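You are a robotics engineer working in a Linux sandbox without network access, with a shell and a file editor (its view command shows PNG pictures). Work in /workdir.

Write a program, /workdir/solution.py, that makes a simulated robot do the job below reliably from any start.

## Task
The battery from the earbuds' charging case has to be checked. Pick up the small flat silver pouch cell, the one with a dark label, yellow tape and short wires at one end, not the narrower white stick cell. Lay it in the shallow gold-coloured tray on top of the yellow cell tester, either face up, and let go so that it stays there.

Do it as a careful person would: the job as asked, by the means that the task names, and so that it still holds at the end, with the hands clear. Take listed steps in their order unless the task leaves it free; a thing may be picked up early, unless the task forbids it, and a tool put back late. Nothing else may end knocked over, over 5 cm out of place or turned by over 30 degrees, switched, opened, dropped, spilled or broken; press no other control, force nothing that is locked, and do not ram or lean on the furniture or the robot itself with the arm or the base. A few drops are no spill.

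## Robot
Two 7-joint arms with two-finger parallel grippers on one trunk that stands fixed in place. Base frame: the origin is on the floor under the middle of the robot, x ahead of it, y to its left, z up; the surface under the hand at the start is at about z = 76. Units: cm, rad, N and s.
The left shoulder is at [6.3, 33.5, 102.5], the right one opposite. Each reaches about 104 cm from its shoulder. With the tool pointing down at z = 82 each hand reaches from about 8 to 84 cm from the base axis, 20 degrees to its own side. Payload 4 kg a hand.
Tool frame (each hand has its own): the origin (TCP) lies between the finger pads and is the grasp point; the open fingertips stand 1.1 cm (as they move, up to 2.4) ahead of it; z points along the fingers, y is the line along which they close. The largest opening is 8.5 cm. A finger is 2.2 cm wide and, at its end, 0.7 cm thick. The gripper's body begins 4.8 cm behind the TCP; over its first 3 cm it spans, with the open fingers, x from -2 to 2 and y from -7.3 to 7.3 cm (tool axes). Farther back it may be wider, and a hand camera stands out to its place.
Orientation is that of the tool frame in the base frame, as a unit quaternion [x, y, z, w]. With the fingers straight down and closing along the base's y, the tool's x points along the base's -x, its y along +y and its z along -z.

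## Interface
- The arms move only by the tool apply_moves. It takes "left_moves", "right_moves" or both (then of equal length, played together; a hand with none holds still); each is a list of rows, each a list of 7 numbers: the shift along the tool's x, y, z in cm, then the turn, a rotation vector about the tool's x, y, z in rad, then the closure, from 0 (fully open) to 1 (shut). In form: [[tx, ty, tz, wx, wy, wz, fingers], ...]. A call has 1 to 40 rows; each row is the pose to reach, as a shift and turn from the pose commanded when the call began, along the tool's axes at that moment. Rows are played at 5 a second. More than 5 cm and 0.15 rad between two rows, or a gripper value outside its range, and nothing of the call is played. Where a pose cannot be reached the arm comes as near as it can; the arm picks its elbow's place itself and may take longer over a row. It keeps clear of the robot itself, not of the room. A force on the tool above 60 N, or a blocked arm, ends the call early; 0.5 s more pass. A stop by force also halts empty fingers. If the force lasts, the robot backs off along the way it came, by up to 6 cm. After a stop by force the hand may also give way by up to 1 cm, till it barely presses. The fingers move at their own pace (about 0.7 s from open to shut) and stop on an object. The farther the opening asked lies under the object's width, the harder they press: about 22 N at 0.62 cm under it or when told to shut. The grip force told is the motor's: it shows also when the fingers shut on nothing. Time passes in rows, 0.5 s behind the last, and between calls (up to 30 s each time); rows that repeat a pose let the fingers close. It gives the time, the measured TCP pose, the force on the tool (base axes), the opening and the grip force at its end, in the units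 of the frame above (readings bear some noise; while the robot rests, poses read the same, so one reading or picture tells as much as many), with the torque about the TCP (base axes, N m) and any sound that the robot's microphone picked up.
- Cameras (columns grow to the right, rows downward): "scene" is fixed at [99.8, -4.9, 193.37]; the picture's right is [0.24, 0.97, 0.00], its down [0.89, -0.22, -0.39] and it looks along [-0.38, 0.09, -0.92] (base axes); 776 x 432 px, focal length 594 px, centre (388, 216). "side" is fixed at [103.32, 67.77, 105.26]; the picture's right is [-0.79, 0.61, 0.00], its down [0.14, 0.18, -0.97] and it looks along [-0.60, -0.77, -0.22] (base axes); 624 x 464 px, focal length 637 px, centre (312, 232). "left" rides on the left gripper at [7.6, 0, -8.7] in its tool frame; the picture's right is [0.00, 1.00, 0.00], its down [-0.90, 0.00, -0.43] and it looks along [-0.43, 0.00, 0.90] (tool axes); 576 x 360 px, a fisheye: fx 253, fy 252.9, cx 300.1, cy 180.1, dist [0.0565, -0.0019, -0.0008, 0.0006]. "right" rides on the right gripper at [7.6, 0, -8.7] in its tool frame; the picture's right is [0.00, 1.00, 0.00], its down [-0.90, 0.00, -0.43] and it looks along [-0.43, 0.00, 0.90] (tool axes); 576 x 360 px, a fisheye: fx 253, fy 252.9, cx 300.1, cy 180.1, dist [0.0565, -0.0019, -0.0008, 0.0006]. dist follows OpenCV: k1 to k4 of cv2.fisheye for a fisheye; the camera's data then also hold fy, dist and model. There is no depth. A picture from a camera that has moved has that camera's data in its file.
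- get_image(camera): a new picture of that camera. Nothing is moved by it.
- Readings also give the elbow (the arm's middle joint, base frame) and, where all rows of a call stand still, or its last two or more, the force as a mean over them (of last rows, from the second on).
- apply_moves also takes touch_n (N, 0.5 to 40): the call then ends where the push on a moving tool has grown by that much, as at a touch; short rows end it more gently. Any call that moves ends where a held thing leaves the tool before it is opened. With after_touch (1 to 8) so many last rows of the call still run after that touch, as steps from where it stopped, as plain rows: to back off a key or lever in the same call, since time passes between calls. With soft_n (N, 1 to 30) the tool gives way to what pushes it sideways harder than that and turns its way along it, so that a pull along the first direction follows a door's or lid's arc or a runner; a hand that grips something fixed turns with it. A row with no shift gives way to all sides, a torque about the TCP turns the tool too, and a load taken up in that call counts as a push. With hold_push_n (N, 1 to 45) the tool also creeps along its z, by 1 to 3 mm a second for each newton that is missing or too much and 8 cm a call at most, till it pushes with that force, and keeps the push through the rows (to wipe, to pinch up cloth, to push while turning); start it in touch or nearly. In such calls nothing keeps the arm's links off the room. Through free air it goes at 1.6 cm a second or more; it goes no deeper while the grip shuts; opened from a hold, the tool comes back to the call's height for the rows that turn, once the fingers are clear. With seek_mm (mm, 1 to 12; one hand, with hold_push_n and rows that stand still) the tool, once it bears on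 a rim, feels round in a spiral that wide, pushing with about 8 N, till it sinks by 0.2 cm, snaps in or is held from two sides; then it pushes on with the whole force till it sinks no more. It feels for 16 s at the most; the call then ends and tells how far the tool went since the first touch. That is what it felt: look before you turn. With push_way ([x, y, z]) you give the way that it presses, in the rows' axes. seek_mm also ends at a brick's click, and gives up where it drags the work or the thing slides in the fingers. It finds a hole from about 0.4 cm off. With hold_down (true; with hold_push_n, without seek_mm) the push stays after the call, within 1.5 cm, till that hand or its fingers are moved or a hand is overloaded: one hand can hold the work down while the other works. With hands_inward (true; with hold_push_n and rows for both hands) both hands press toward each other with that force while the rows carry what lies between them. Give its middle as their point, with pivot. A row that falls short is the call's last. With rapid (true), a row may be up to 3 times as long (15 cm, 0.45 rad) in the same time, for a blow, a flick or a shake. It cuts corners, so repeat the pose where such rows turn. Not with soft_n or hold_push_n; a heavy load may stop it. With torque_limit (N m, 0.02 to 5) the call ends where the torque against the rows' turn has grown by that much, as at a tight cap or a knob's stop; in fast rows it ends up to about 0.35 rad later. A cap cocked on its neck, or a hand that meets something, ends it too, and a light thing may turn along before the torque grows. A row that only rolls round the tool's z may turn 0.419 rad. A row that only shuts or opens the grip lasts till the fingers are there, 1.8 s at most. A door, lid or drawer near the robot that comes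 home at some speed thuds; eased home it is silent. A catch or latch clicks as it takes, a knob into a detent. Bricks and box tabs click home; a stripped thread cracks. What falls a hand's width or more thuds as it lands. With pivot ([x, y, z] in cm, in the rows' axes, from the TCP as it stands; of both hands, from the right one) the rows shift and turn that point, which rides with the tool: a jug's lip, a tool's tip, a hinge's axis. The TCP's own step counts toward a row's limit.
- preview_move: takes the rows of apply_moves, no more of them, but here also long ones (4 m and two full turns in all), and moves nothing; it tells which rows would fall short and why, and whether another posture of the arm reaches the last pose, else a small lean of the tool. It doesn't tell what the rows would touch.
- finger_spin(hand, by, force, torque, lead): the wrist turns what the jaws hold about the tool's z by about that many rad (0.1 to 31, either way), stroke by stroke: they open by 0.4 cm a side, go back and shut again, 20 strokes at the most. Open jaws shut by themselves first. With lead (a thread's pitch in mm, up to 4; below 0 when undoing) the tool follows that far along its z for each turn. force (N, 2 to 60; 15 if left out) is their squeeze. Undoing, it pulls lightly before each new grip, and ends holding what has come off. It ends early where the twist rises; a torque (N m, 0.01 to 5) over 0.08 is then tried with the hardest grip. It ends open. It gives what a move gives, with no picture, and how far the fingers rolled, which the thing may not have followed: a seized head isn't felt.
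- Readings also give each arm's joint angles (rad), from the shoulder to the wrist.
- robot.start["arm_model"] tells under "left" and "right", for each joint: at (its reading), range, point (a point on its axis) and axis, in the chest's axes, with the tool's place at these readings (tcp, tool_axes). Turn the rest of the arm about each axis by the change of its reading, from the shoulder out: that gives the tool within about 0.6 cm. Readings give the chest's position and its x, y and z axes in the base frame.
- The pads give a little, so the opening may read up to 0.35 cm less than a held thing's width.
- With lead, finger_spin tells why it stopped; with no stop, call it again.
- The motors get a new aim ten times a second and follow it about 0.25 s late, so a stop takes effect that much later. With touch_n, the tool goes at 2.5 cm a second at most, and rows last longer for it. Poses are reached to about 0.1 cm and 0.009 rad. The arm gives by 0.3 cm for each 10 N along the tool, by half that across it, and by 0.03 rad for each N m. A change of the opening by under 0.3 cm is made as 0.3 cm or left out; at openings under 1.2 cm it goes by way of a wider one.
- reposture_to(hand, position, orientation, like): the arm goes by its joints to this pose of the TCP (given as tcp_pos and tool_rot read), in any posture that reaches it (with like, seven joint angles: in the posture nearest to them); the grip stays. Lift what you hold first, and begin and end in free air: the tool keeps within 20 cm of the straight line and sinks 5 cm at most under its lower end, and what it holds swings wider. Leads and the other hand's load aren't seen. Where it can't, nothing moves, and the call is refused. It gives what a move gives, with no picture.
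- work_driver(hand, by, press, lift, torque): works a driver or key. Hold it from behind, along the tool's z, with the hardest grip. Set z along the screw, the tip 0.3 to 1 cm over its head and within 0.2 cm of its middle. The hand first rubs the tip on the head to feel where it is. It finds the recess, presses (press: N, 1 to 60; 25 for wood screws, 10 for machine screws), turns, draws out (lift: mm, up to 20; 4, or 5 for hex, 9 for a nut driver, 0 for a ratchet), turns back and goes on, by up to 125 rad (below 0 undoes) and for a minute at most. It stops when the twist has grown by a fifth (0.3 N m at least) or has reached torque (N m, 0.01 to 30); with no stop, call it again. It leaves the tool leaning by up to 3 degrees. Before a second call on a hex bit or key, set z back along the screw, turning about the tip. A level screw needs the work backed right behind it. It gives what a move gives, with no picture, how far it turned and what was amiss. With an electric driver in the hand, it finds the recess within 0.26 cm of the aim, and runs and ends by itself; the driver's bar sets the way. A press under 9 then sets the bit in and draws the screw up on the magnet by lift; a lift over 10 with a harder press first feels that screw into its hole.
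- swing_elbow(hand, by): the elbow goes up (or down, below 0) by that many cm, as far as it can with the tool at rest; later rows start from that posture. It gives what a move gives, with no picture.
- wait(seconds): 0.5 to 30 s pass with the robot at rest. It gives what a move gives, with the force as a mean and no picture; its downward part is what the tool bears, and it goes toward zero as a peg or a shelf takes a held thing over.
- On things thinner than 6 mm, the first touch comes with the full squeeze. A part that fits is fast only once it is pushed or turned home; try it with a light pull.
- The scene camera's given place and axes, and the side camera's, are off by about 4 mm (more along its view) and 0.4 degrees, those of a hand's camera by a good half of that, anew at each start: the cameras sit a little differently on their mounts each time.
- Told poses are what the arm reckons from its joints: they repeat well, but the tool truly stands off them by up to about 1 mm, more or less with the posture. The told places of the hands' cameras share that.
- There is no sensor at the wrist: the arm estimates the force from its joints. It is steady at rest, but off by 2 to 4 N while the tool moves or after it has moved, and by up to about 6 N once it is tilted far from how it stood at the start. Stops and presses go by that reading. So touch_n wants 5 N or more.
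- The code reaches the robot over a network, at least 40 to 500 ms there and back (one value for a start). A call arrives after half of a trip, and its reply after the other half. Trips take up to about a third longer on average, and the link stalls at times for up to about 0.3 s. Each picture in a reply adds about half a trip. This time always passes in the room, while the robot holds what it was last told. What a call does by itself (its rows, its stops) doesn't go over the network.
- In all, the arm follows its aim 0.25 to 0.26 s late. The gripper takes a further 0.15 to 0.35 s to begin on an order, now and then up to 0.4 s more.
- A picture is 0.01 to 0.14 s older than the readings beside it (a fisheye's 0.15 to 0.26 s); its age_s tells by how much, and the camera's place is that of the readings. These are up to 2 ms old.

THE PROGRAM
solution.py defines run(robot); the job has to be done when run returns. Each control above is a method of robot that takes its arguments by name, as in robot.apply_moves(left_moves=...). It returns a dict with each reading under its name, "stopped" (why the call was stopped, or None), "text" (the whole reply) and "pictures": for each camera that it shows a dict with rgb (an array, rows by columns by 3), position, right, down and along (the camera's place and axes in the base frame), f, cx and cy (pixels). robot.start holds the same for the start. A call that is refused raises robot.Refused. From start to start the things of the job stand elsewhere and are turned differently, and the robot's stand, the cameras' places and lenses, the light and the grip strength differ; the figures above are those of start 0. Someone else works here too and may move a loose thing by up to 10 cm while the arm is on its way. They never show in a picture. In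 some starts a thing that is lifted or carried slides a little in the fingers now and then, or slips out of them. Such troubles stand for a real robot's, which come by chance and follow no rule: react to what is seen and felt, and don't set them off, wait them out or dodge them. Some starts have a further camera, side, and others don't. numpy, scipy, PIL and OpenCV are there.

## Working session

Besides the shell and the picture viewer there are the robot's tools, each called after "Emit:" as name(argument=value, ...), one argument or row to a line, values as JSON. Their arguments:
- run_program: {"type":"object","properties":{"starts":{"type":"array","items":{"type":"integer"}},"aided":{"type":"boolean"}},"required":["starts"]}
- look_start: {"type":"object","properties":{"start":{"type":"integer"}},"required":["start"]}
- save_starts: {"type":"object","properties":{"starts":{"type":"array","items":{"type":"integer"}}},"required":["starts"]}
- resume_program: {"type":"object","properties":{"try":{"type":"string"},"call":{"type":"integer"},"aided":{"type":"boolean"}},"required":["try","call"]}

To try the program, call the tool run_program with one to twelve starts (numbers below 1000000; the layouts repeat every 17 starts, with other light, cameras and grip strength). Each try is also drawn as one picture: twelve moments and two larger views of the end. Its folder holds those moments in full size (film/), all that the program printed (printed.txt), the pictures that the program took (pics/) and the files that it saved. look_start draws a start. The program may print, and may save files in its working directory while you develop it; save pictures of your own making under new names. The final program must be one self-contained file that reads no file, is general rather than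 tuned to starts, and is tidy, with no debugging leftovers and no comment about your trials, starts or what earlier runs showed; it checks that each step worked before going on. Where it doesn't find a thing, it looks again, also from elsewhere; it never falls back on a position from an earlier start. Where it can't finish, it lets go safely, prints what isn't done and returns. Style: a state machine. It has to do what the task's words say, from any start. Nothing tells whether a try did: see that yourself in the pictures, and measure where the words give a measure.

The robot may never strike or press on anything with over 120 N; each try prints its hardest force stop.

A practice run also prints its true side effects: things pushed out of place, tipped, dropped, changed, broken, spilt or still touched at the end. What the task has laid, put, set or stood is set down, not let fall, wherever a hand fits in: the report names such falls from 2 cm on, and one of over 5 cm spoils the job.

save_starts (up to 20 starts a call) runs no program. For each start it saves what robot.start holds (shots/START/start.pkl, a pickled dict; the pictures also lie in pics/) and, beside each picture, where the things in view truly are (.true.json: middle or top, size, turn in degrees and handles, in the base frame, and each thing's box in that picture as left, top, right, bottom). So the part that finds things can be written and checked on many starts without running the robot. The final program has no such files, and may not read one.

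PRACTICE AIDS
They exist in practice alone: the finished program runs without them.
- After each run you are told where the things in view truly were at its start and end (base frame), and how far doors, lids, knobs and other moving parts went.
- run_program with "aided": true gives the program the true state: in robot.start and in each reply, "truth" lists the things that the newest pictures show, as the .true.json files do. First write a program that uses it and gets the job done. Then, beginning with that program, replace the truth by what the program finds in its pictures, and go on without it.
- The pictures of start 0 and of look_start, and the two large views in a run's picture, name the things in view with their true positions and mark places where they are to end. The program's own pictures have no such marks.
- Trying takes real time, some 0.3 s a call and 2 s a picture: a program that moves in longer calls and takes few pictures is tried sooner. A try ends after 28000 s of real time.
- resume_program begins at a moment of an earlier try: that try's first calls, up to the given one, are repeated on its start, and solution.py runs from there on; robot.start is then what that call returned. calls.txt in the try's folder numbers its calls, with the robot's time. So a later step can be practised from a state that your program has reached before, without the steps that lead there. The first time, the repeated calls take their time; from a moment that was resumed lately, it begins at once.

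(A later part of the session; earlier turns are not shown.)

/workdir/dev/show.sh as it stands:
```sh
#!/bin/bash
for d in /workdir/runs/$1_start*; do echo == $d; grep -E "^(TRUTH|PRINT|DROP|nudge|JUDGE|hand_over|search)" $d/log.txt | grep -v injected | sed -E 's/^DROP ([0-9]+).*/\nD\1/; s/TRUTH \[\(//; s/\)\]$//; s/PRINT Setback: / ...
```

Emit:
run_program(
  starts=[5,7,8],
  aided=true,
)

```text
start 5: the program ran to its end; ended at 1434 s after 829 calls; force stops 0; side effects: cell case was dropped, not set down; picture: runs/012_start5/film.png
truly, at the start (base frame, cm): pouch cell middle [70.7, 15.5, 76.4], turned 39.0 degrees; cell tester tray top [76.5, -18.0, 80.7], turned -90.0 degrees; silicone ear tip middle [68.0, -26.0, 76.3], turned -98.0 degrees; cell test button middle [73.0, -20.9, 78.4], slid to -0.0 (shut 0.0, open 0.2); charging circuit board middle [69.5, -35.5, 76.2], turned -104.0 degrees; cell tester middle [76.5, -18.0, 78.6], turned -90.0 degrees; cleaning brush middle [66.0, -1.9, 76.7], turned -88.0 degrees; precision screwdriver middle [69.6, -3.1, 76.4], turned 76.0 degrees; charging circuit board middle [76.0, -36.5, 76.2], turned -82.0 degrees; metal spudger middle [72.2, -3.5, 76.2], turned -102.0 degrees; alcohol dispenser middle [84.5, -30.0, 79.9], turned -90.0 degrees; braided usb plug middle [67.1, 53.3, 76.3], turned -6.0 degrees; rubber band middle [69.7, 52.3, 76.1]; braided usb cable middle [69.2, 53.5, 74.0]; rubber band middle [71.3, 53.1, 76.1]; cleaning cloth middle [81.9, -4.6, 77.2], its own corners [[78.3, 2.0, 76.3], [77.8, 1.4, 76.9], [76.1, 0.9, 77.2], [78.3, 2.0, 78.0]], 28% lying open
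truly, at the end (base frame, cm): pouch cell middle [76.5, -9.7, 76.3], turned 163.0 degrees; cell tester tray top [76.5, -17.8, 80.7], turned -92.0 degrees; cell test button middle [72.9, -20.6, 78.4], slid to -0.0 (shut 0.0, open 0.2); cell tester middle [76.5, -17.8, 78.6], turned -92.0 degrees; silicone ear tip middle [68.0, -26.0, 76.3], turned -98.0 degrees; precision screwdriver middle [69.6, -3.1, 76.4], turned 76.0 degrees; metal spudger middle [72.2, -3.5, 76.2], turned -102.0 degrees; cleaning brush middle [66.0, -1.9, 76.7], turned -88.0 degrees; cleaning cloth middle [81.9, -4.6, 77.2], its own corners [[78.3, 2.0, 76.3], [77.8, 1.4, 76.9], [76.1, 1.0, 77.1], [77.7, 1.5, 78.0]], 29% lying open; white charging case lid middle [92.4, -13.4, 86.3], turned to -0.0 degrees (shut 0.0, open 105.0); alcohol dispenser middle [84.5, -30.0, 79.9], turned -90.0 degrees; charging circuit board middle [69.5, -35.5, 76.2], turned -104.0 degrees; earbud charging case middle [94.7, -12.8, 86.3], turned 104.0 degrees; white earbud middle [78.2, 3.6, 76.7], turned 162.0 degrees; charging circuit board middle [76.0, -36.5, 76.2], turned -82.0 degrees; silicone ear tip middle [77.6, 5.1, 76.5], turned 162.0 degrees
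truly, parts that move: cell test button slides from 0 (shut) to 2 (open) mm: -0 at the start, -0 to -0 on the way, -0 at the end; blue charging case lid turns from 0 (shut) to 105 (open) degrees: -0 at the start, -0 to -0 on the way, -0 at the end; tweezer leaf turns from 0 (shut) to 3 (open) degrees: 3 at the start, 3 to 3 on the way, 3 at the end; pliers handle turns from 0 (shut) to 25 (open) degrees: -0 at the start, -0 to -0 on the way, -0 at the end; white charging case lid turns from 0 (shut) to 105 (open) degrees: -0 at the start, -0 to -0 on the way, -0 at the end; soldering heat dial turns from 0 (shut) to 270 (open) degrees: 0 at the start, 0 to 0 on the way, 0 at the end; soldering station switch turns from -24 (shut) to 24 (open) degrees: -24 at the start, -24 to -24 on the way, -24 at the end; spray bottle trigger turns from 0 (shut) to 20 (open) degrees: -0 at the start, -0 to -0 on the way, -0 at the end
Not done: the pouch cell was not seen lying in the tray, because too many steps had to be repeated.

start 7: the program ran to its end; ended at 297 s after 188 calls; force stops 0; side effects: none; picture: runs/012_start7/film.png
truly, at the start (base frame, cm): pouch cell middle [68.3, 17.5, 76.4], turned -19.0 degrees; cell tester tray top [71.5, -13.0, 80.7], turned -90.0 degrees; blue charging case lid middle [61.4, 29.3, 77.4], turned to -0.0 degrees (shut 0.0, open 105.0); silicone ear tip middle [63.0, -21.0, 76.3], turned -98.0 degrees; earbud charging case middle [63.8, 29.4, 77.4], turned 93.0 degrees; cell test button middle [68.0, -15.9, 78.4], slid to -0.0 (shut 0.0, open 0.2); tweezer leaf middle [67.8, 27.7, 76.5], turned to 3.0 degrees (shut 0.0, open 3.0); tweezers middle [67.0, 27.5, 76.2], turned -152.0 degrees; cell tester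 middle [71.5, -13.0, 78.6], turned -90.0 degrees; charging circuit board middle [64.5, -30.5, 76.2], turned -104.0 degrees; steel prying pick middle [69.5, 23.2, 76.3], turned 1.0 degrees; torn rubber mat middle [69.8, 24.7, 76.1], turned -90.0 degrees; cleaning brush middle [61.0, 3.1, 76.7], turned -88.0 degrees; precision screwdriver middle [64.6, 1.9, 76.4], turned 76.0 degrees; rubber band middle [63.9, 47.0, 76.4]; earbud circuit board middle [74.1, 29.6, 77.3], turned 75.0 degrees
truly, at the end (base frame, cm): pouch cell middle [68.9, -9.5, 81.3], turned -179.0 degrees; cell tester tray top [71.5, -13.0, 80.7], turned -90.0 degrees; cell test button middle [68.0, -15.9, 78.4], slid to -0.0 (shut 0.0, open 0.2); cell tester middle [71.5, -13.0, 78.6], turned -90.0 degrees; silicone ear tip middle [63.0, -21.0, 76.3], turned -98.0 degrees; precision screwdriver middle [64.6, 1.9, 76.4], turned 76.0 degrees; cleaning brush middle [61.0, 3.1, 76.7], turned -88.0 degrees; metal spudger middle [67.2, 1.4, 76.2], turned -102.0 degrees; charging circuit board middle [64.5, -30.5, 76.2], turned -104.0 degrees; cleaning cloth middle [76.9, 0.4, 77.2], its own corners [[73.3, 6.9, 76.3], [72.8, 6.4, 76.9], [71.1, 5.9, 77.2], [73.3, 7.0, 78.0]], 28% lying open; alcohol dispenser middle [79.5, -25.0, 79.9], turned -90.0 degrees; white charging case lid middle [87.4, -8.4, 86.3], turned to -0.0 degrees (shut 0.0, open 105.0); charging circuit board middle [71.0, -31.5, 76.2], turned -82.0 degrees; white earbud middle [73.2, 8.6, 76.7], turned 162.0 degrees; earbud charging case middle [89.7, -7.8, 86.3], turned 104.0 degrees; silicone ear tip middle [72.6, 10.1, 76.5], turned 162.0 degrees
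truly, parts that move: blue charging case lid turns from 0 (shut) to 105 (open) degrees: -0 at the start, -0 to -0 on the way, -0 at the end; cell test button slides from 0 (shut) to 2 (open) mm: -0 at the start, -0 to -0 on the way, -0 at the end; tweezer leaf turns from 0 (shut) to 3 (open) degrees: 3 at the start, 3 to 3 on the way, 3 at the end; pliers handle turns from 0 (shut) to 25 (open) degrees: -0 at the start, -0 to -0 on the way, -0 at the end; white charging case lid turns from 0 (shut) to 105 (open) degrees: -0 at the start, -0 to -0 on the way, -0 at the end; soldering heat dial turns from 0 (shut) to 270 (open) degrees: 0 at the start, 0 to 0 on the way, 0 at the end; soldering station switch turns from -24 (shut) to 24 (open) degrees: -24 at the start, -24 to -24 on the way, -24 at the end; spray bottle trigger turns from 0 (shut) to 20 (open) degrees: -0 at the start, -0 to -0 on the way, -0 at the end
Not done: the pouch cell was not seen lying in the tray, because the cell lies where neither hand can take it.

start 8: the program ran to its end; ended at 1101 s after 710 calls; force stops 0; side effects: none; picture: runs/012_start8/film.png
truly, at the start (base frame, cm): pouch cell middle [77.4, 18.3, 76.4], turned -97.0 degrees; cell tester tray top [81.5, -13.0, 80.7], turned -90.0 degrees; blue charging case lid middle [71.4, 29.3, 77.4], turned to -0.0 degrees (shut 0.0, open 105.0); silicone ear tip middle [73.0, -21.0, 76.3], turned -98.0 degrees; earbud charging case middle [73.8, 29.4, 77.4], turned 93.0 degrees; charging circuit board middle [74.5, -30.5, 76.2], turned -104.0 degrees; tweezer leaf middle [77.8, 27.7, 76.5], turned to 3.0 degrees (shut 0.0, open 3.0); tweezers middle [77.0, 27.5, 76.2], turned -152.0 degrees; steel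 prying pick middle [79.5, 23.2, 76.3], turned 1.0 degrees; cell tester middle [81.5, -13.0, 78.6], turned -90.0 degrees; cleaning brush middle [71.0, 3.1, 76.7], turned -88.0 degrees; torn rubber mat middle [79.8, 24.7, 76.1], turned -90.0 degrees; charging circuit board middle [81.0, -31.5, 76.2], turned -82.0 degrees; precision screwdriver middle [74.6, 1.9, 76.4], turned 76.0 degrees; pliers handle middle [81.5, 15.6, 76.5], turned to -0.0 degrees (shut 0.0, open 25.0); rubber band middle [73.9, 47.1, 76.4]
truly, at the end (base frame, cm): pouch cell middle [78.7, -11.2, 81.4], turned -179.0 degrees; cell tester tray top [81.5, -13.0, 80.7], turned -90.0 degrees; cell test button middle [78.0, -15.9, 78.4], slid to -0.0 (shut 0.0, open 0.2); cell tester middle [81.5, -13.0, 78.6], turned -90.0 degrees; silicone ear tip middle [73.0, -21.0, 76.3], turned -98.0 degrees; precision screwdriver middle [74.6, 1.9, 76.4], turned 76.0 degrees; metal spudger middle [77.1, 1.5, 76.2], turned -102.0 degrees; cleaning brush middle [71.0, 3.1, 76.7], turned -88.0 degrees; alcohol dispenser middle [89.5, -25.0, 79.9], turned -90.0 degrees; cleaning cloth middle [86.8, 0.4, 77.2], its own corners [[83.3, 7.0, 76.3], [82.8, 6.4, 76.9], [81.1, 6.0, 77.1], [82.8, 6.8, 78.0]], 28% lying open; white charging case lid middle [97.4, -8.4, 86.3], turned to -0.0 degrees (shut 0.0, open 105.0); charging circuit board middle [74.5, -30.5, 76.2], turned -104.0 degrees; charging circuit board middle [81.0, -31.5, 76.2], turned -82.0 degrees; earbud charging case middle [99.7, -7.8, 86.3], turned 104.0 degrees; white earbud middle [83.2, 8.6, 76.7], turned 162.0 degrees; silicone ear tip middle [82.6, 10.1, 76.5], turned 162.0 degrees
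truly, parts that move: blue charging case lid turns from 0 (shut) to 105 (open) degrees: -0 at the start, -0 to -0 on the way, -0 at the end; tweezer leaf turns from 0 (shut) to 3 (open) degrees: 3 at the start, 3 to 3 on the way, 3 at the end; pliers handle turns from 0 (shut) to 25 (open) degrees: -0 at the start, -0 to -0 on the way, -0 at the end; white charging case lid turns from 0 (shut) to 105 (open) degrees: -0 at the start, -0 to -0 on the way, -0 at the end; soldering heat dial turns from 0 (shut) to 270 (open) degrees: 0 at the start, 0 to 0 on the way, 0 at the end; cell test button slides from 0 (shut) to 2 (open) mm: -0 at the start, -0 to -0 on the way, -0 at the end
Not done: the pouch cell was not seen lying in the tray, because too many steps had to be repeated.
```

```bash
/workdir/dev/show.sh 012
```

```text
== /workdir/runs/012_start5
search
D1|[67.5, -17.6, 76.3], 176.0, 180, [76.0, 76.5]
D2|[70.7, -19.3, 76.3], 164.0, 180, [76.0, 76.5]
D3|[68.8, -13.2, 76.3], 164.0, 0, [76.0, 76.5]
D4|[74.8, -15.8, 81.0], 113.0, 0, [80.7, 81.2]|JUDGE False [1.62 1.51] 22|!the cell is no longer where it was|JUDGE False [1.62 1.5 ] 22|!the cell is no longer where it was|JUDGE False [1.62 1.5 ] 21|!the cell is no longer where it was|JUDGE False [1.62 1.52] 22|!the cell is no longer where it was|JUDGE False [1.62 1.5 ] 22|!the
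D5|[73.6, -10.6, 76.3], 170.0, 180, [76.0, 76.5]|NUDGE|!ontop|!the cell is no longer where it was|!ontop|!the cell is no longer where it was|PRINT Not done: the pouch cell was not seen lying in the tray, because too many steps had to be repeated.|

== /workdir/runs/012_start7
search|!the cell slipped out of the fingers
D2|[68.9, -9.5, 81.3], -179.0, 23, [80.7, 81.8]|JUDGE False [3.5 1.9] 89|!the cell is no longer where it was|search|search|search|search|search|PRINT Not done: the pouch cell was not seen lying in the tray, because the cell lies where neither hand can take it.|

== /workdir/runs/012_start8
search
D1|[79.7, -15.1, 81.2], -28.0, 11, [80.6, 81.8]|JUDGE False [-1.83  2.35] -118
D2|[72.1, -14.7, 76.3], -162.0, 180, [76.0, 76.5]
D3|[76.1, -8.2, 76.3], 78.0, 180, [76.0, 76.5]|NUDGE|NUDGE
D4|[75.1, -6.6, 76.3], 125.0, 0, [76.0, 76.5]
D5|[78.7, -11.2, 81.4], -178.0, 14, [80.7, 82.1]|JUDGE False [1.94 1.87] 92|!the cell is no longer where it was|JUDGE False [1.91 1.83] 91|!the cell is no longer where it was|JUDGE False [1.97 1.9 ] 92|!the cell is no longer where it was|JUDGE False [1.91 2.12] 91|!the cell is no longer where it was|JUDGE False [1.92 2.11] 91|!t
```

```bash
cd /workdir/runs; echo == 5; sed -n '/^DROP 4/,$p' 012_start5/log.txt | cut -c1-150 | sed -n '7,20p'; echo ...;  sed -n '/^DROP 5/,$p' 012_start5/log.txt | cut -c1-150 | grep -v "see \[\]" | sed -n '7,50p'; echo == 7;  sed -n '/^DROP 2/,$p' 012_start7/log.txt | cut -c1-150 | sed -n '7,32p'
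```

```text
== 5
     see [([75.33, -16.43, 81.12], 111, 0.84), ([75.33, -16.43, 81.13], 111, 0.84)]
     see [([76.09, -17.0, 73.26], 112, 0.46), ([76.1, -17.0, 73.16], 111, 0.46)]
inspect t 130.4 cell ([75.33, -16.43, 81.12], 111, 0.84) tray  
JUDGE False [1.62 1.51] 22
plan t 130.4 cell ([75.32, -16.42, 81.25], 111, 0.84) tray  ('left', array([-69.,  33.,   5.]), array([0.5, 0.2]), 2.4, np.float64(0.08))
     mv left 7 [ 75.66 -16.91  87.2 ] err [-0.02 -0.09  0.  ] [-69.  32.   5.] w 2.41  [1.4, -1.3, -0.1]
     see [([75.35, -16.46, 80.9], 112, 0.72), ([74.56, -19.14, 73.04], -82, 0.27)]
     mv left 12 [ 75.73 -16.79  81.66] err [ 0.01  0.06 -0.04] [-68.  33.   5.] w 2.41  [0.9, -1.1, -0.3]
     see [([75.55, -17.04, 80.97], -67, 0.51)]
   EXC Setback('the cell is no longer where it was')
approach t 138.8 cell ([75.35, -16.46, 81.25], 112, 0.72) tray  
PRINT Setback: the cell is no longer where it was
     mv left 1 [ 75.72 -16.78  83.15] err [-0.01  0.01 -0.01] [-68.  33.   4.] w 2.41  [0.5, -2.4, 0.7]
recover t 140.2 cell ([75.35, -16.46, 81.25], 112, 0.72) tray  
...
     see [([74.56, -10.8, 76.57], 171, 0.98), ([74.56, -10.8, 76.62], 170, 0.98)]
     see [([74.08, -11.14, 82.06], 170, 0.85), ([74.1, -11.12, 81.84], 171, 0.84)]
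inspect t 480.4 cell ([74.56, -10.8, 76.57], 171, 0.98) tray  
     mv left 2 [70.36 -8.04 87.98] err [ 0.01  0.06 -0.02] [-33.  25.  -0.] w 0.0  [0.0, -3.9, -1.2]
     see [([74.54, -10.79, 76.48], 170, 0.97), ([74.54, -10.79, 76.46], 170, 0.96)]
     see [([74.05, -10.57, 81.58], 170, 0.81), ([74.06, -10.57, 81.48], 170, 0.8)]
inspect t 483.6 cell ([74.54, -10.79, 76.48], 170, 0.97) tray  
plan t 483.6 cell ([74.53, -10.79, 76.65], 170, 0.97) tray  
     mv left 5 [ 71.94 -11.63  82.69] err [-0.02 -0.1  -0.01] [-60.  25.  -0.] w 0.0  [0.6, -1.4, 1.5]
     mv left 13 [ 71.93 -11.49  76.21] err [-0.03  0.04  0.01] [-60.  25.  -0.] w 0.0  [0.4, -1.7, 0.8]
     mv left 14 [75.51 -9.51 76.41] err [ 0.01 -0.03  0.21] [-60.  25.  -0.] w 0.0  [-1.5, -5.1, 2.4]
     mv left 2 [75.53 -9.52 79.28] err [ 0.02 -0.01 -0.13] [-60.  25.  -0.] w 0.0  [1.0, -2.4, -1.4]
nudge t 495.6 cell ([75.5, -9.48, 76.65], 170, 0.97) tray  
     mv left 3 [75.29 -9.36 87.87] err [-0.08  0.07 -0.13] [-60.  25.  -0.] w 0.0  [0.8, -2.2, 0.0]
     mv left 5 [71.26 -6.91 87.93] err [ 0.02 -0.05 -0.07] [-32.  25.   0.] w 0.0  [0.7, -2.5, -0.4]
     see [([78.24, -10.36, 69.11], 166, 0.54), ([78.21, -10.35, 69.38], 166, 0.53)]
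     see [([77.65, -10.26, 72.42], 167, 0.54), ([77.64, -10.25, 72.5], 167, 0.54)]
inspect t 499.3 cell ([75.5, -9.48, 76.65], 170, 0.97) tray  
     mv left 6 [59.31  0.35 94.1 ] err [-0.02 -0.08  0.1 ] [-31.  25.   0.] w 0.0  [0.6, -3.5, -0.7]
stand_back t 503.6 cell ([75.5, -9.48, 76.65], 170, 0.97) tray  
     see [([80.65, -21.09, 76.65], 180, 0.29), ([78.11, -25.95, 76.65], 95, 0.27)]
     see [([72.27, -14.85, 77.68], -5, 0.25), ([80.67, -18.79, 77.68], 179, 0.24)]
     see [([80.29, -18.95, 81.25], -180, 0.29), ([72.11, -20.18, 81.25], -10, 0.25)]
     see [([81.59, 5.96, 76.65], 113, 0.33), ([74.8, -12.92, 76.65], -70, 0.24)]
     see [([78.85, -12.71, 77.68], -91, 0.23), ([80.88, -13.09, 77.68], -108, 0.22)]
     see [([72.61, -22.25, 81.25], 55, 0.22), ([74.1, -22.38, 81.25], 86, 0.2)]
     see [([83.83, -28.22, 76.65], 87, 0.47), ([79.15, -14.77, 76.65], -61, 0.43)]
     see [([77.06, -12.03, 77.68], -48, 0.44), ([81.29, -14.13, 77.68], -145, 0.35)]
     see [([74.29, -14.74, 81.25], 87, 0.45), ([74.12, -16.88, 81.25], -178, 0.26)]
survey t 503.6 cell ([83.83, -28.22, 76.65], 87, 0.47) tray ([76.29, -18.75, 80.7], 88, 0.34) 
     mv left 15 [42.1  40.08 99.05] err [0.1  0.08 0.05] [-31.  25.   0.] w 0.0  [0.5, -3.1, -0.6]
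     mv right 6 [ 50.04 -26.96  95.99] err [ 0.04  0.04 -0.01] [180.   0.   0.] w 0.0  [2.1, -2.0, 1.3]
     mv right 14 [ 50.01 -27.04  96.03] err [-0.01 -0.06  0.03] [97. 12. -0.] w 0.0  [1.6, 1.0, 2.1]
     mv right 14 [ 50.02 -26.97  96.02] err [0.02 0.03 0.02] [14. 24. -0.] w 0.0  [3.0, -0.6, 2.1]
     mv right 1 [ 49.97 -27.    95.94] err [-0.03 -0.   -0.06] [ 8. 25.  0.] w 0.0  [3.0, -0.7, -0.2]
     mv right 10 [ 78.81 -28.56  87.8 ] err [-0.03 -0.   -0.2 ] [ 4. 24.  0.] w 0.0  [2.5, -2.4, 1.8]
     see [([77.81, -20.78, 67.85], 90, 0.38), ([77.82, -20.78, 67.86], 90, 0.38)]
     see [([83.25, 4.12, 79.53], 10, 0.56), ([83.13, 0.06, 82.28], 9, 0.51)]
inspect t 523.8 cell ([83.83, -28.22, 76.65], 87, 0.47) tray  
     mv right 6 [ 64.76 -29.49  93.96] err [-0.09  0.02 -0.04] [ 4. 25. -0.] w 0.0  [3.0, -2.9, 2.3]
stand_back t 527.7 cell ([83.83, -28.22, 76.65], 87, 0.47) tray  
     see [([78.17, -25.9, 76.65], 91, 0.32), ([80.82, -18.71, 76.65], 173, 0.3)]
     see [([72.07, -18.15, 77.68], -6, 0.28), ([72.15, -14.86, 77.68], -4, 0.25)]
     see [([77.78, -23.55, 81.25], 91, 0.32), ([80.37, -19.03, 81.25], 177, 0.27)]
== 7
     see [([69.77, -9.68, 80.57], 178, 0.55), ([69.76, -9.68, 80.59], 179, 0.55)]
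     see [([71.75, -9.14, 69.69], 14, 0.53), ([69.8, -9.06, 79.45], -179, 0.38)]
inspect t 67.2 cell ([69.77, -9.68, 80.57], 178, 0.55) tray  
JUDGE False [3.5 1.9] 89
plan t 67.2 cell ([69.72, -9.65, 81.25], 178, 0.55) tray  ('left', array([-2., 25.,  0.]), array([0.1, 0. ]), 2.4, np.float64(-0.0))
     mv left 5 [69.89 -9.72 87.29] err [ 0.07 -0.07  0.09] [-1. 25. -0.] w 2.41  [-1.6, 0.5, -1.6]
     see [([69.47, -9.78, 80.21], -179, 0.52), ([69.37, -12.88, 73.79], -5, 0.36)]
     mv left 12 [69.53 -9.75 81.72] err [-0.04  0.02  0.02] [ 1. 25. -0.] w 2.41  [0.4, 0.8, -3.2]
     see [([70.07, -9.64, 80.11], 0, 0.44)]
   EXC Setback('the cell is no longer where it was')
approach t 75.3 cell ([69.47, -9.78, 81.25], -179, 0.52) tray  
PRINT Setback: the cell is no longer where it was
     mv left 1 [69.55 -9.66 83.14] err [ 0.02  0.09 -0.08] [ 1. 25. -0.] w 2.41  [-0.5, -0.8, -3.5]
recover t 76.3 cell ([69.47, -9.78, 81.25], -179, 0.52) tray  
     mv left 2 [69.48 -9.61 88.04] err [-0.07  0.05  0.04] [ 1. 25.  0.] w 2.41  [-0.5, 0.0, -4.1]
     mv left 6 [65.35 -7.06 90.28] err [ 0.02 -0.09  0.03] [-34.  25.   0.] w 0.0  [0.4, -0.9, -1.8]
     see [([69.8, -9.65, 80.51], 179, 0.54), ([69.81, -9.65, 80.48], 179, 0.54)]
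     see [([69.95, -9.01, 78.71], -178, 0.43), ([69.89, -9.0, 79.2], -178, 0.42)]
inspect t 79.3 cell ([69.47, -9.78, 81.25], -179, 0.52) tray  
     mv left 5 [53.83  0.75 93.9 ] err [ 0.06 -0.05 -0.1 ] [-34.  25.  -0.] w 0.0  [0.6, 0.5, -1.8]
stand_back t 83.8 cell ([69.47, -9.78, 81.25], -179, 0.52) tray  
     see [([70.33, -11.54, 76.65], -6, 0.46), ([71.09, -48.11, 76.65], -151, 0.25)]
     see [([70.33, -10.4, 77.68], 2, 0.45), ([67.81, -11.86, 77.68], 0, 0.25)]
     see [([70.8, -9.86, 81.25], -7, 0.4), ([76.09, -13.91, 81.25], -168, 0.22)]
     see [([75.9, 13.69, 76.65], -92, 0.26), ([72.8, -11.31, 76.65], -8, 0.26)]
     see [([71.69, -10.19, 77.68], -180, 0.54), ([68.94, -17.74, 77.68], -61, 0.23)]
```

```bash
cd /workdir; wc -l dev/*.py; cat dev/part1.py
```

```text
    2 dev/cfg.py
   15 dev/ev1.py
    6 dev/ev1s.py
   22 dev/ev2.py
   25 dev/ev3.py
   89 dev/gather.py
   20 dev/geo.py
   25 dev/hooks.py
   48 dev/inject_drop.py
   25 dev/inject_edge.py
   11 dev/m.py
   10 dev/mont.py
  316 dev/part1.py
  653 dev/part2.py
  538 dev/part2_v1.py
   10 dev/summ.py
   11 dev/z.py
 1826 total
"""Lay the pouch cell in the tray of the cell tester.

One hand does the whole job. It is tilted forward, with its camera on the upper
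side: that lengthens its reach, and the camera looks straight down between the
fingers. Hand positions are those of the toe, the lowest edge of the fingertips.
Units are cm, rad and N, in the base frame.
"""
from collections import namedtuple
from itertools import product

import cv2
import numpy as np
from scipy.optimize import minimize
from scipy.spatial.transform import Rotation
from scipy.special import ndtr

UP = np.array([0.0, 0.0, 1.0])

# The bench and the things on it.
BENCH_Z = 76.0
BENCH_WINDOW = (np.array([62.0, 0.0]), np.array([36.0, 56.0]))  # middle, half size
CELL_HALF = (1.21, 0.79)      # body without the wires
CELL_THICK = 0.55
TAPE_FROM = 0.58              # along the body, from its middle toward the wires
LABEL_SPAN = (-1.01, 0.33, 0.57)
TAPE_COLOUR = np.array([1.0, 0.8, 0.12])
TRAY_HALF = (3.9, 2.9)
TRAY_Z = BENCH_Z + 4.7
RIM_Z = TRAY_Z + 0.5
TESTER_HALF = (4.7, 3.7)

Sighting = namedtuple("Sighting", "point yaw score on_edge", defaults=[False])  # point: middle of the upper face


def flat(angle):
    return np.array([np.cos(angle), np.sin(angle), 0.0])


def wrap(angle):
    return (angle + np.pi) % (2 * np.pi) - np.pi


def apart(a, b):
    """Level distance between two points."""
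    return float(np.hypot(a[0] - b[0], a[1] - b[1]))


def level_with(point, z):
    """The point straight over or under a point, at height z."""
    return np.array([point[0], point[1], z])


def lattice(half_u, half_v, step):
    """Points (u, v) that cover a rectangle about the origin, as rows by columns by 2."""
    axes = [step * np.arange(-round(half / step), round(half / step) + 1) for half in (half_u, half_v)]
    return np.stack(np.meshgrid(*axes, indexing="ij"), axis=-1)


def spread(point, yaw, uv):
    """Lays points (u, v) level about a point, with u along yaw."""
    return point + uv[..., :1] * flat(yaw) + uv[..., 1:] * flat(yaw + np.pi / 2)


def local(point, yaw, points):
    """The inverse of spread."""
    return (points - point) @ np.column_stack([flat(yaw), flat(yaw + np.pi / 2)])


def within(sighting, half, points):
    """Which points lie over or under a rectangle about a sighting."""
    return (np.abs(local(sighting.point, sighting.yaw, points)) < half).all(axis=-1)


# ---------------------------------------------------------------- seeing

class View:
    """A picture with its camera."""

    def __init__(self, picture, shift=0.0):
        self.data = picture
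        self.rgb = cv2.GaussianBlur(picture["rgb"].astype(np.float32), (0, 0), 0.6)
        self.axes = np.column_stack([picture[k] for k in ("right", "down", "along")])
        self.origin = np.asarray(picture["position"], float) + shift * self.axes[:, 0]

    def pixels(self, points):
        x, y, z = np.moveaxis((points - self.origin) @ self.axes, -1, 0)
        if self.data.get("model") == "fisheye":
            radius = np.maximum(np.hypot(x, y), 1e-9)
            angle = np.arctan2(radius, z)
            scale = angle * np.polyval([*self.data["dist"][::-1], 1.0], angle ** 2) / radius
        else:
            scale = 1.0 / np.maximum(z, 1e-3)
        return (self.data["cx"] + self.data["f"] * x * scale,
                self.data["cy"] + self.data.get("fy", self.data["f"]) * y * scale)

    def colours(self, points):
        """The colours at a grid of points; black where they are out of the picture."""
        column, row = (np.clip(a, -9, 9999).astype(np.float32) for a in self.pixels(points))
        return cv2.remap(self.rgb, column, row, cv2.INTER_LINEAR)

    def grain(self, point):
        """The size of a pixel at a point."""
        return np.linalg.norm(point - self.origin) / self.data["f"]

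    def at_height(self, point, z):
        """The point at height z that is seen in the same direction."""
        return self.origin + (point - self.origin) * (z - self.origin[2]) / (point[2] - self.origin[2])

    def plan(self, window, z, step):
        """The level plane at height z as seen from above: its points and their colours."""
        middle, half = window
        points = spread(level_with(middle, z), 0.0, lattice(*half, step))
        return points, self.colours(points)


def around(point, radius):
    return point[:2], (radius, radius)


def yellowness(rgb):
    """About 0.3 for the tape and for gold; near 0 for grey, red, green and dark."""
    red, green, blue = np.moveaxis(rgb, -1, 0)
    return (np.minimum(red, green) - blue - 0.3 * np.abs(red - 1.25 * green)) / (red + green + blue + 60)


def patch(uv, u_from, u_to, half_v, blur):
    """A blurred rectangle, sampled at points (u, v)."""
    u, v = uv[..., 0], uv[..., 1]
    return ((ndtr((u - u_from) / blur) - ndtr((u - u_to) / blur))
            * (ndtr((v + half_v) / blur) - ndtr((v - half_v) / blur))).ravel()


class CellFace:
    """The cell from above: yellow tape, silver pouch and label, on a ground of any colour."""

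    anchor = np.array([(TAPE_FROM + CELL_HALF[0]) / 2, 0.0])
    yaws = np.radians(np.arange(0, 360, 15))

    def __init__(self, grain, step):
        self.uv = lattice(CELL_HALF[0] + 0.3, CELL_HALF[1] + 0.25, step)
        tape, silver, dark = self.parts(np.hypot(0.9 * grain, 0.3 * step))
        grey = np.ones(3)
        columns = [np.kron(tape, TAPE_COLOUR), np.kron(tape, grey), np.kron(silver, grey), np.kron(dark, grey)]
        columns += [np.kron(1 - tape - silver - dark, channel) for channel in np.eye(3)]
        self.solver = np.linalg.pinv(np.column_stack(columns)).astype(np.float32)
        tape_alone = columns[:2] + [np.kron(1 - tape, channel) for channel in np.eye(3)]
        self.bases = [np.linalg.qr(np.column_stack(c))[0].astype(np.float32) for c in (columns, tape_alone)]

    def parts(self, blur):
        """Where the tape, the silver and the dark part lie."""
        tape = patch(self.uv, TAPE_FROM, CELL_HALF[0], CELL_HALF[1] + 0.02, blur)
        pouch = patch(self.uv, -CELL_HALF[0], TAPE_FROM, CELL_HALF[1] - 0.02, blur)
        label = patch(self.uv, *LABEL_SPAN, blur)
        return tape, pouch - label, label

    def rate(self, colours):
        """For each set of samples, how much better the whole face fits than a mere yellow spot."""
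        samples = colours.reshape(len(colours), -1)
        whole, spot = (np.mean((samples - samples @ b @ b.T) ** 2, axis=1) + 16.0 for b in self.bases)
        tape, haze, silver, dark = (samples @ self.solver[:4].T).T
        yellow = np.clip((tape - 0.5 * np.maximum(haze, 0)) / (0.35 * np.maximum(silver, 90)), 0, 1)
        bright = np.clip(silver / np.maximum(0.8 * dark, 0.4 * np.maximum(tape, 50)), 0, 1)
        return (1 - whole / spot) * yellow * bright


class CellEdge(CellFace):
    """The cell standing on its long edge: a silver bar with a yellow end, between shaded sides."""

    def parts(self, blur):
        tape = patch(self.uv, TAPE_FROM, CELL_HALF[0], CELL_THICK / 2 + 0.02, blur)
        bar = patch(self.uv, -CELL_HALF[0], TAPE_FROM, CELL_THICK / 2 - 0.05, blur)
        return tape, bar, patch(self.uv, -CELL_HALF[0], TAPE_FROM, CELL_THICK, blur) - bar


class TrayFace:
    """The tray from above: a gold floor within a dark rim."""

    anchor = np.zeros(2)
    yaws = np.radians(np.arange(0, 180, 5))

    def __init__(self, grain, step):
        along = np.linspace(-0.9, 0.9, int(2 * TRAY_HALF[1] / step))[:, None]
        normals = np.array([[1, 0], [-1, 0], [0, 1], [0, -1]])[:, None]
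        edges = (normals + along * normals[..., ::-1]) * TRAY_HALF
        self.uv = np.stack([edges * 0.4, edges * 0.7, edges - normals * (0.15 + grain), edges + normals * 0.15])
        self.uv = self.uv.reshape(16, -1, 2)

    @staticmethod
    def rate(colours):
        """For each set of samples, how well gold fills the floor and ends at all four sides."""
        rings = colours.reshape(len(colours), 4, 4, -1, 3)
        filled = np.clip(yellowness(rings[:, :3]) / 0.12, 0, 1).mean(axis=(1, 2, 3))
        inner, rim = rings[:, 2, ..., 0], rings[:, 3, ..., 0]
        sides = np.clip(1 - rim / (inner + 1), -0.3, 1).mean(axis=2)
        return filled ** 2 * (sides.mean(axis=1) + sides.min(axis=1)) / 2


def scan(face, points, colours, seeds, step, count):
    """Tries a face at every yaw with its anchor on the seed pixels of a plan; gives the best, set apart."""
    rows, columns = np.nonzero(seeds)
    if not len(rows):
        return []
    pad = int(np.abs(face.uv - face.anchor).sum(axis=-1).max() / step) + 2
    padded = np.pad(colours, ((pad, pad), (pad, pad), (0, 0)))
    scores = []
    for yaw in face.yaws:
        reach = np.rint(spread(np.zeros(3), yaw, face.uv - face.anchor) / step).astype(int).reshape(-1, 3) + pad
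        scores.append(face.rate(padded[rows[:, None] + reach[:, 0], columns[:, None] + reach[:, 1]]))
    best, yaws = np.max(scores, axis=0), face.yaws[np.argmax(scores, axis=0)]
    found = []
    for k in np.argsort(-best):
        point = spread(points[rows[k], columns[k]], yaws[k], -face.anchor)
        if all(apart(point, other.point) > 1.5 for other in found):
            found.append(Sighting(point, yaws[k], best[k]))
        if len(found) == count or best[k] < 0.15:
            break
    return found


def fit(view, face_type, guess, step):
    """Refines a sighting; in a close view of the cell, its apparent size also gives its height."""
    grain = view.grain(guess.point)
    face = face_type(grain, step)
    close = face_type is not TrayFace and grain < 0.12

    def pose(x):
        point = guess.point + [x[0], x[1], 0.0]
        return view.at_height(point, point[2] + (x[3] if close else 0.0)), guess.yaw + x[2]

    def cost(x):
        return -face.rate(view.colours(spread(*pose(x), face.uv))[None])[0]

    steps = np.diag([0.15, 0.15, 0.1, 0.5][:4 if close else 3])
    result = minimize(cost, 0 * steps[0], method="Nelder-Mead",
                      options=dict(initial_simplex=np.vstack([0 * steps[0], steps]), xatol=0.005, fatol=1e-4))
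    point, yaw = pose(result.x)
    return Sighting(point, wrap(yaw), -result.fun)


def cell_sightings(view, window, heights, face_type=CellFace):
    """Likely places of the cell's upper face at about the given heights, the best first."""
    step, found = 0.1, []
    for z in heights:
        points, colours = view.plan(window, z, step)
        seeds = yellowness(cv2.blur(colours, (3, 3))) > 0.13
        seeds[1::2] = seeds[:, 1::2] = False
        face = face_type(view.grain(points.mean(axis=(0, 1))), 0.15)
        found += [fit(view, face_type, guess, 0.07) for guess in scan(face, points, colours, seeds, step, 4)]
    return sorted(found, key=lambda sighting: -sighting.score)


def edge_sightings(view, window, heights):
    """The same for the cell on its edge; as a bare bar is easier to mistake, it is judged more strictly."""
    found = cell_sightings(view, window, [z + 2 * CELL_HALF[1] - CELL_THICK for z in heights], CellEdge)
    return [sighting._replace(score=sighting.score ** 3, on_edge=True) for sighting in found]


def tray_sighting(view, window):
    """The likeliest place of the tray's floor, or None."""
    step = 0.2
    points, colours = view.plan(window, TRAY_Z, step)
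    seeds = cv2.blur((yellowness(colours) > 0.1).astype(np.float32), (25, 25)) > 0.65
    face = TrayFace(view.grain(points.mean(axis=(0, 1))), 0.8)
    found = [fit(view, TrayFace, guess, 0.3) for guess in scan(face, points, colours, seeds, step, 2)]
    return max(found, key=lambda sighting: sighting.score, default=None)


def camera_shift(view, tcp, axes):
    """How far a hand camera truly sits to its right, from the mirror line of the shut fingers."""
    step, half_span, half_search = 0.02, 30, 35
    zy = lattice(1.4, step * (half_span + half_search), step) + [0.5, 0.0]
    points = tcp + 1.1 * axes[:, 0] + zy[..., :1] * axes[:, 2] + zy[..., 1:] * axes[:, 1]
    slope = np.gradient(view.colours(points).mean(axis=(0, 2)))
    spans = np.lib.stride_tricks.sliding_window_view(slope, 2 * half_span + 1)
    mirror = -np.sum(spans * spans[:, ::-1], axis=1) / (np.sum(spans ** 2, axis=1) + 1e-6)
    return -step * (np.argmax(mirror) - half_search) if mirror.max() > 0.75 else None


def clutter(colours, step):
    """Which pixels of a plan show something other than bare bench or mat."""
    red, green, blue = np.moveaxis(colours, -1, 0)
    light = colours.mean(axis=-1)
    grey = (np.ptp(colours, axis=-1) < 0.25 * light + 6) & (light > 3)
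    bench = grey & (light < 1.9 * np.median(light[grey] if grey.any() else light))
    mat = red > 1.2 * np.maximum(green, blue)
    mat &= yellowness(colours) < 0.08
    smooth = cv2.medianBlur(colours.astype(np.uint8), int(0.8 / step) * 2 + 1).astype(np.float32)
    thin = np.abs(colours - smooth).max(axis=-1) > 0.2 * smooth.max(axis=-1) + 12
    return thin | ~(bench | mat)


class ClutterMap:
    """Where a view shows things standing in the way, leaving out the cell itself."""

    def __init__(self, view, window, z, step, cell=None):
        points, colours = view.plan(window, z, step)
        if cell is not None:
            outside = (np.abs(local(view.at_height(cell.point, z), cell.yaw, points)) - CELL_HALF).max(axis=-1)
            colours[outside < 0.25] = np.median(colours[(outside >= 0.25) & (outside < 0.6)], axis=0)
        self.taken = clutter(colours, step).astype(np.float32)
        self.corner, self.step = points[0, 0, :2], step

    def share(self, points):
        """The share of a grid of points that is not clear."""
        index = ((points[..., :2] - self.corner) / self.step).astype(np.float32)
        return float(cv2.remap(self.taken, index[..., 1], index[..., 0], cv2.INTER_LINEAR, borderValue=1).mean())


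class TrayMap:
    """The same for the tester's top, where all but the tray's floor is in the way."""

    def __init__(self, tray):
        self.tray = tray

    def share(self, points):
        return 1.0 - float(within(self.tray, TRAY_HALF, points).mean())
```

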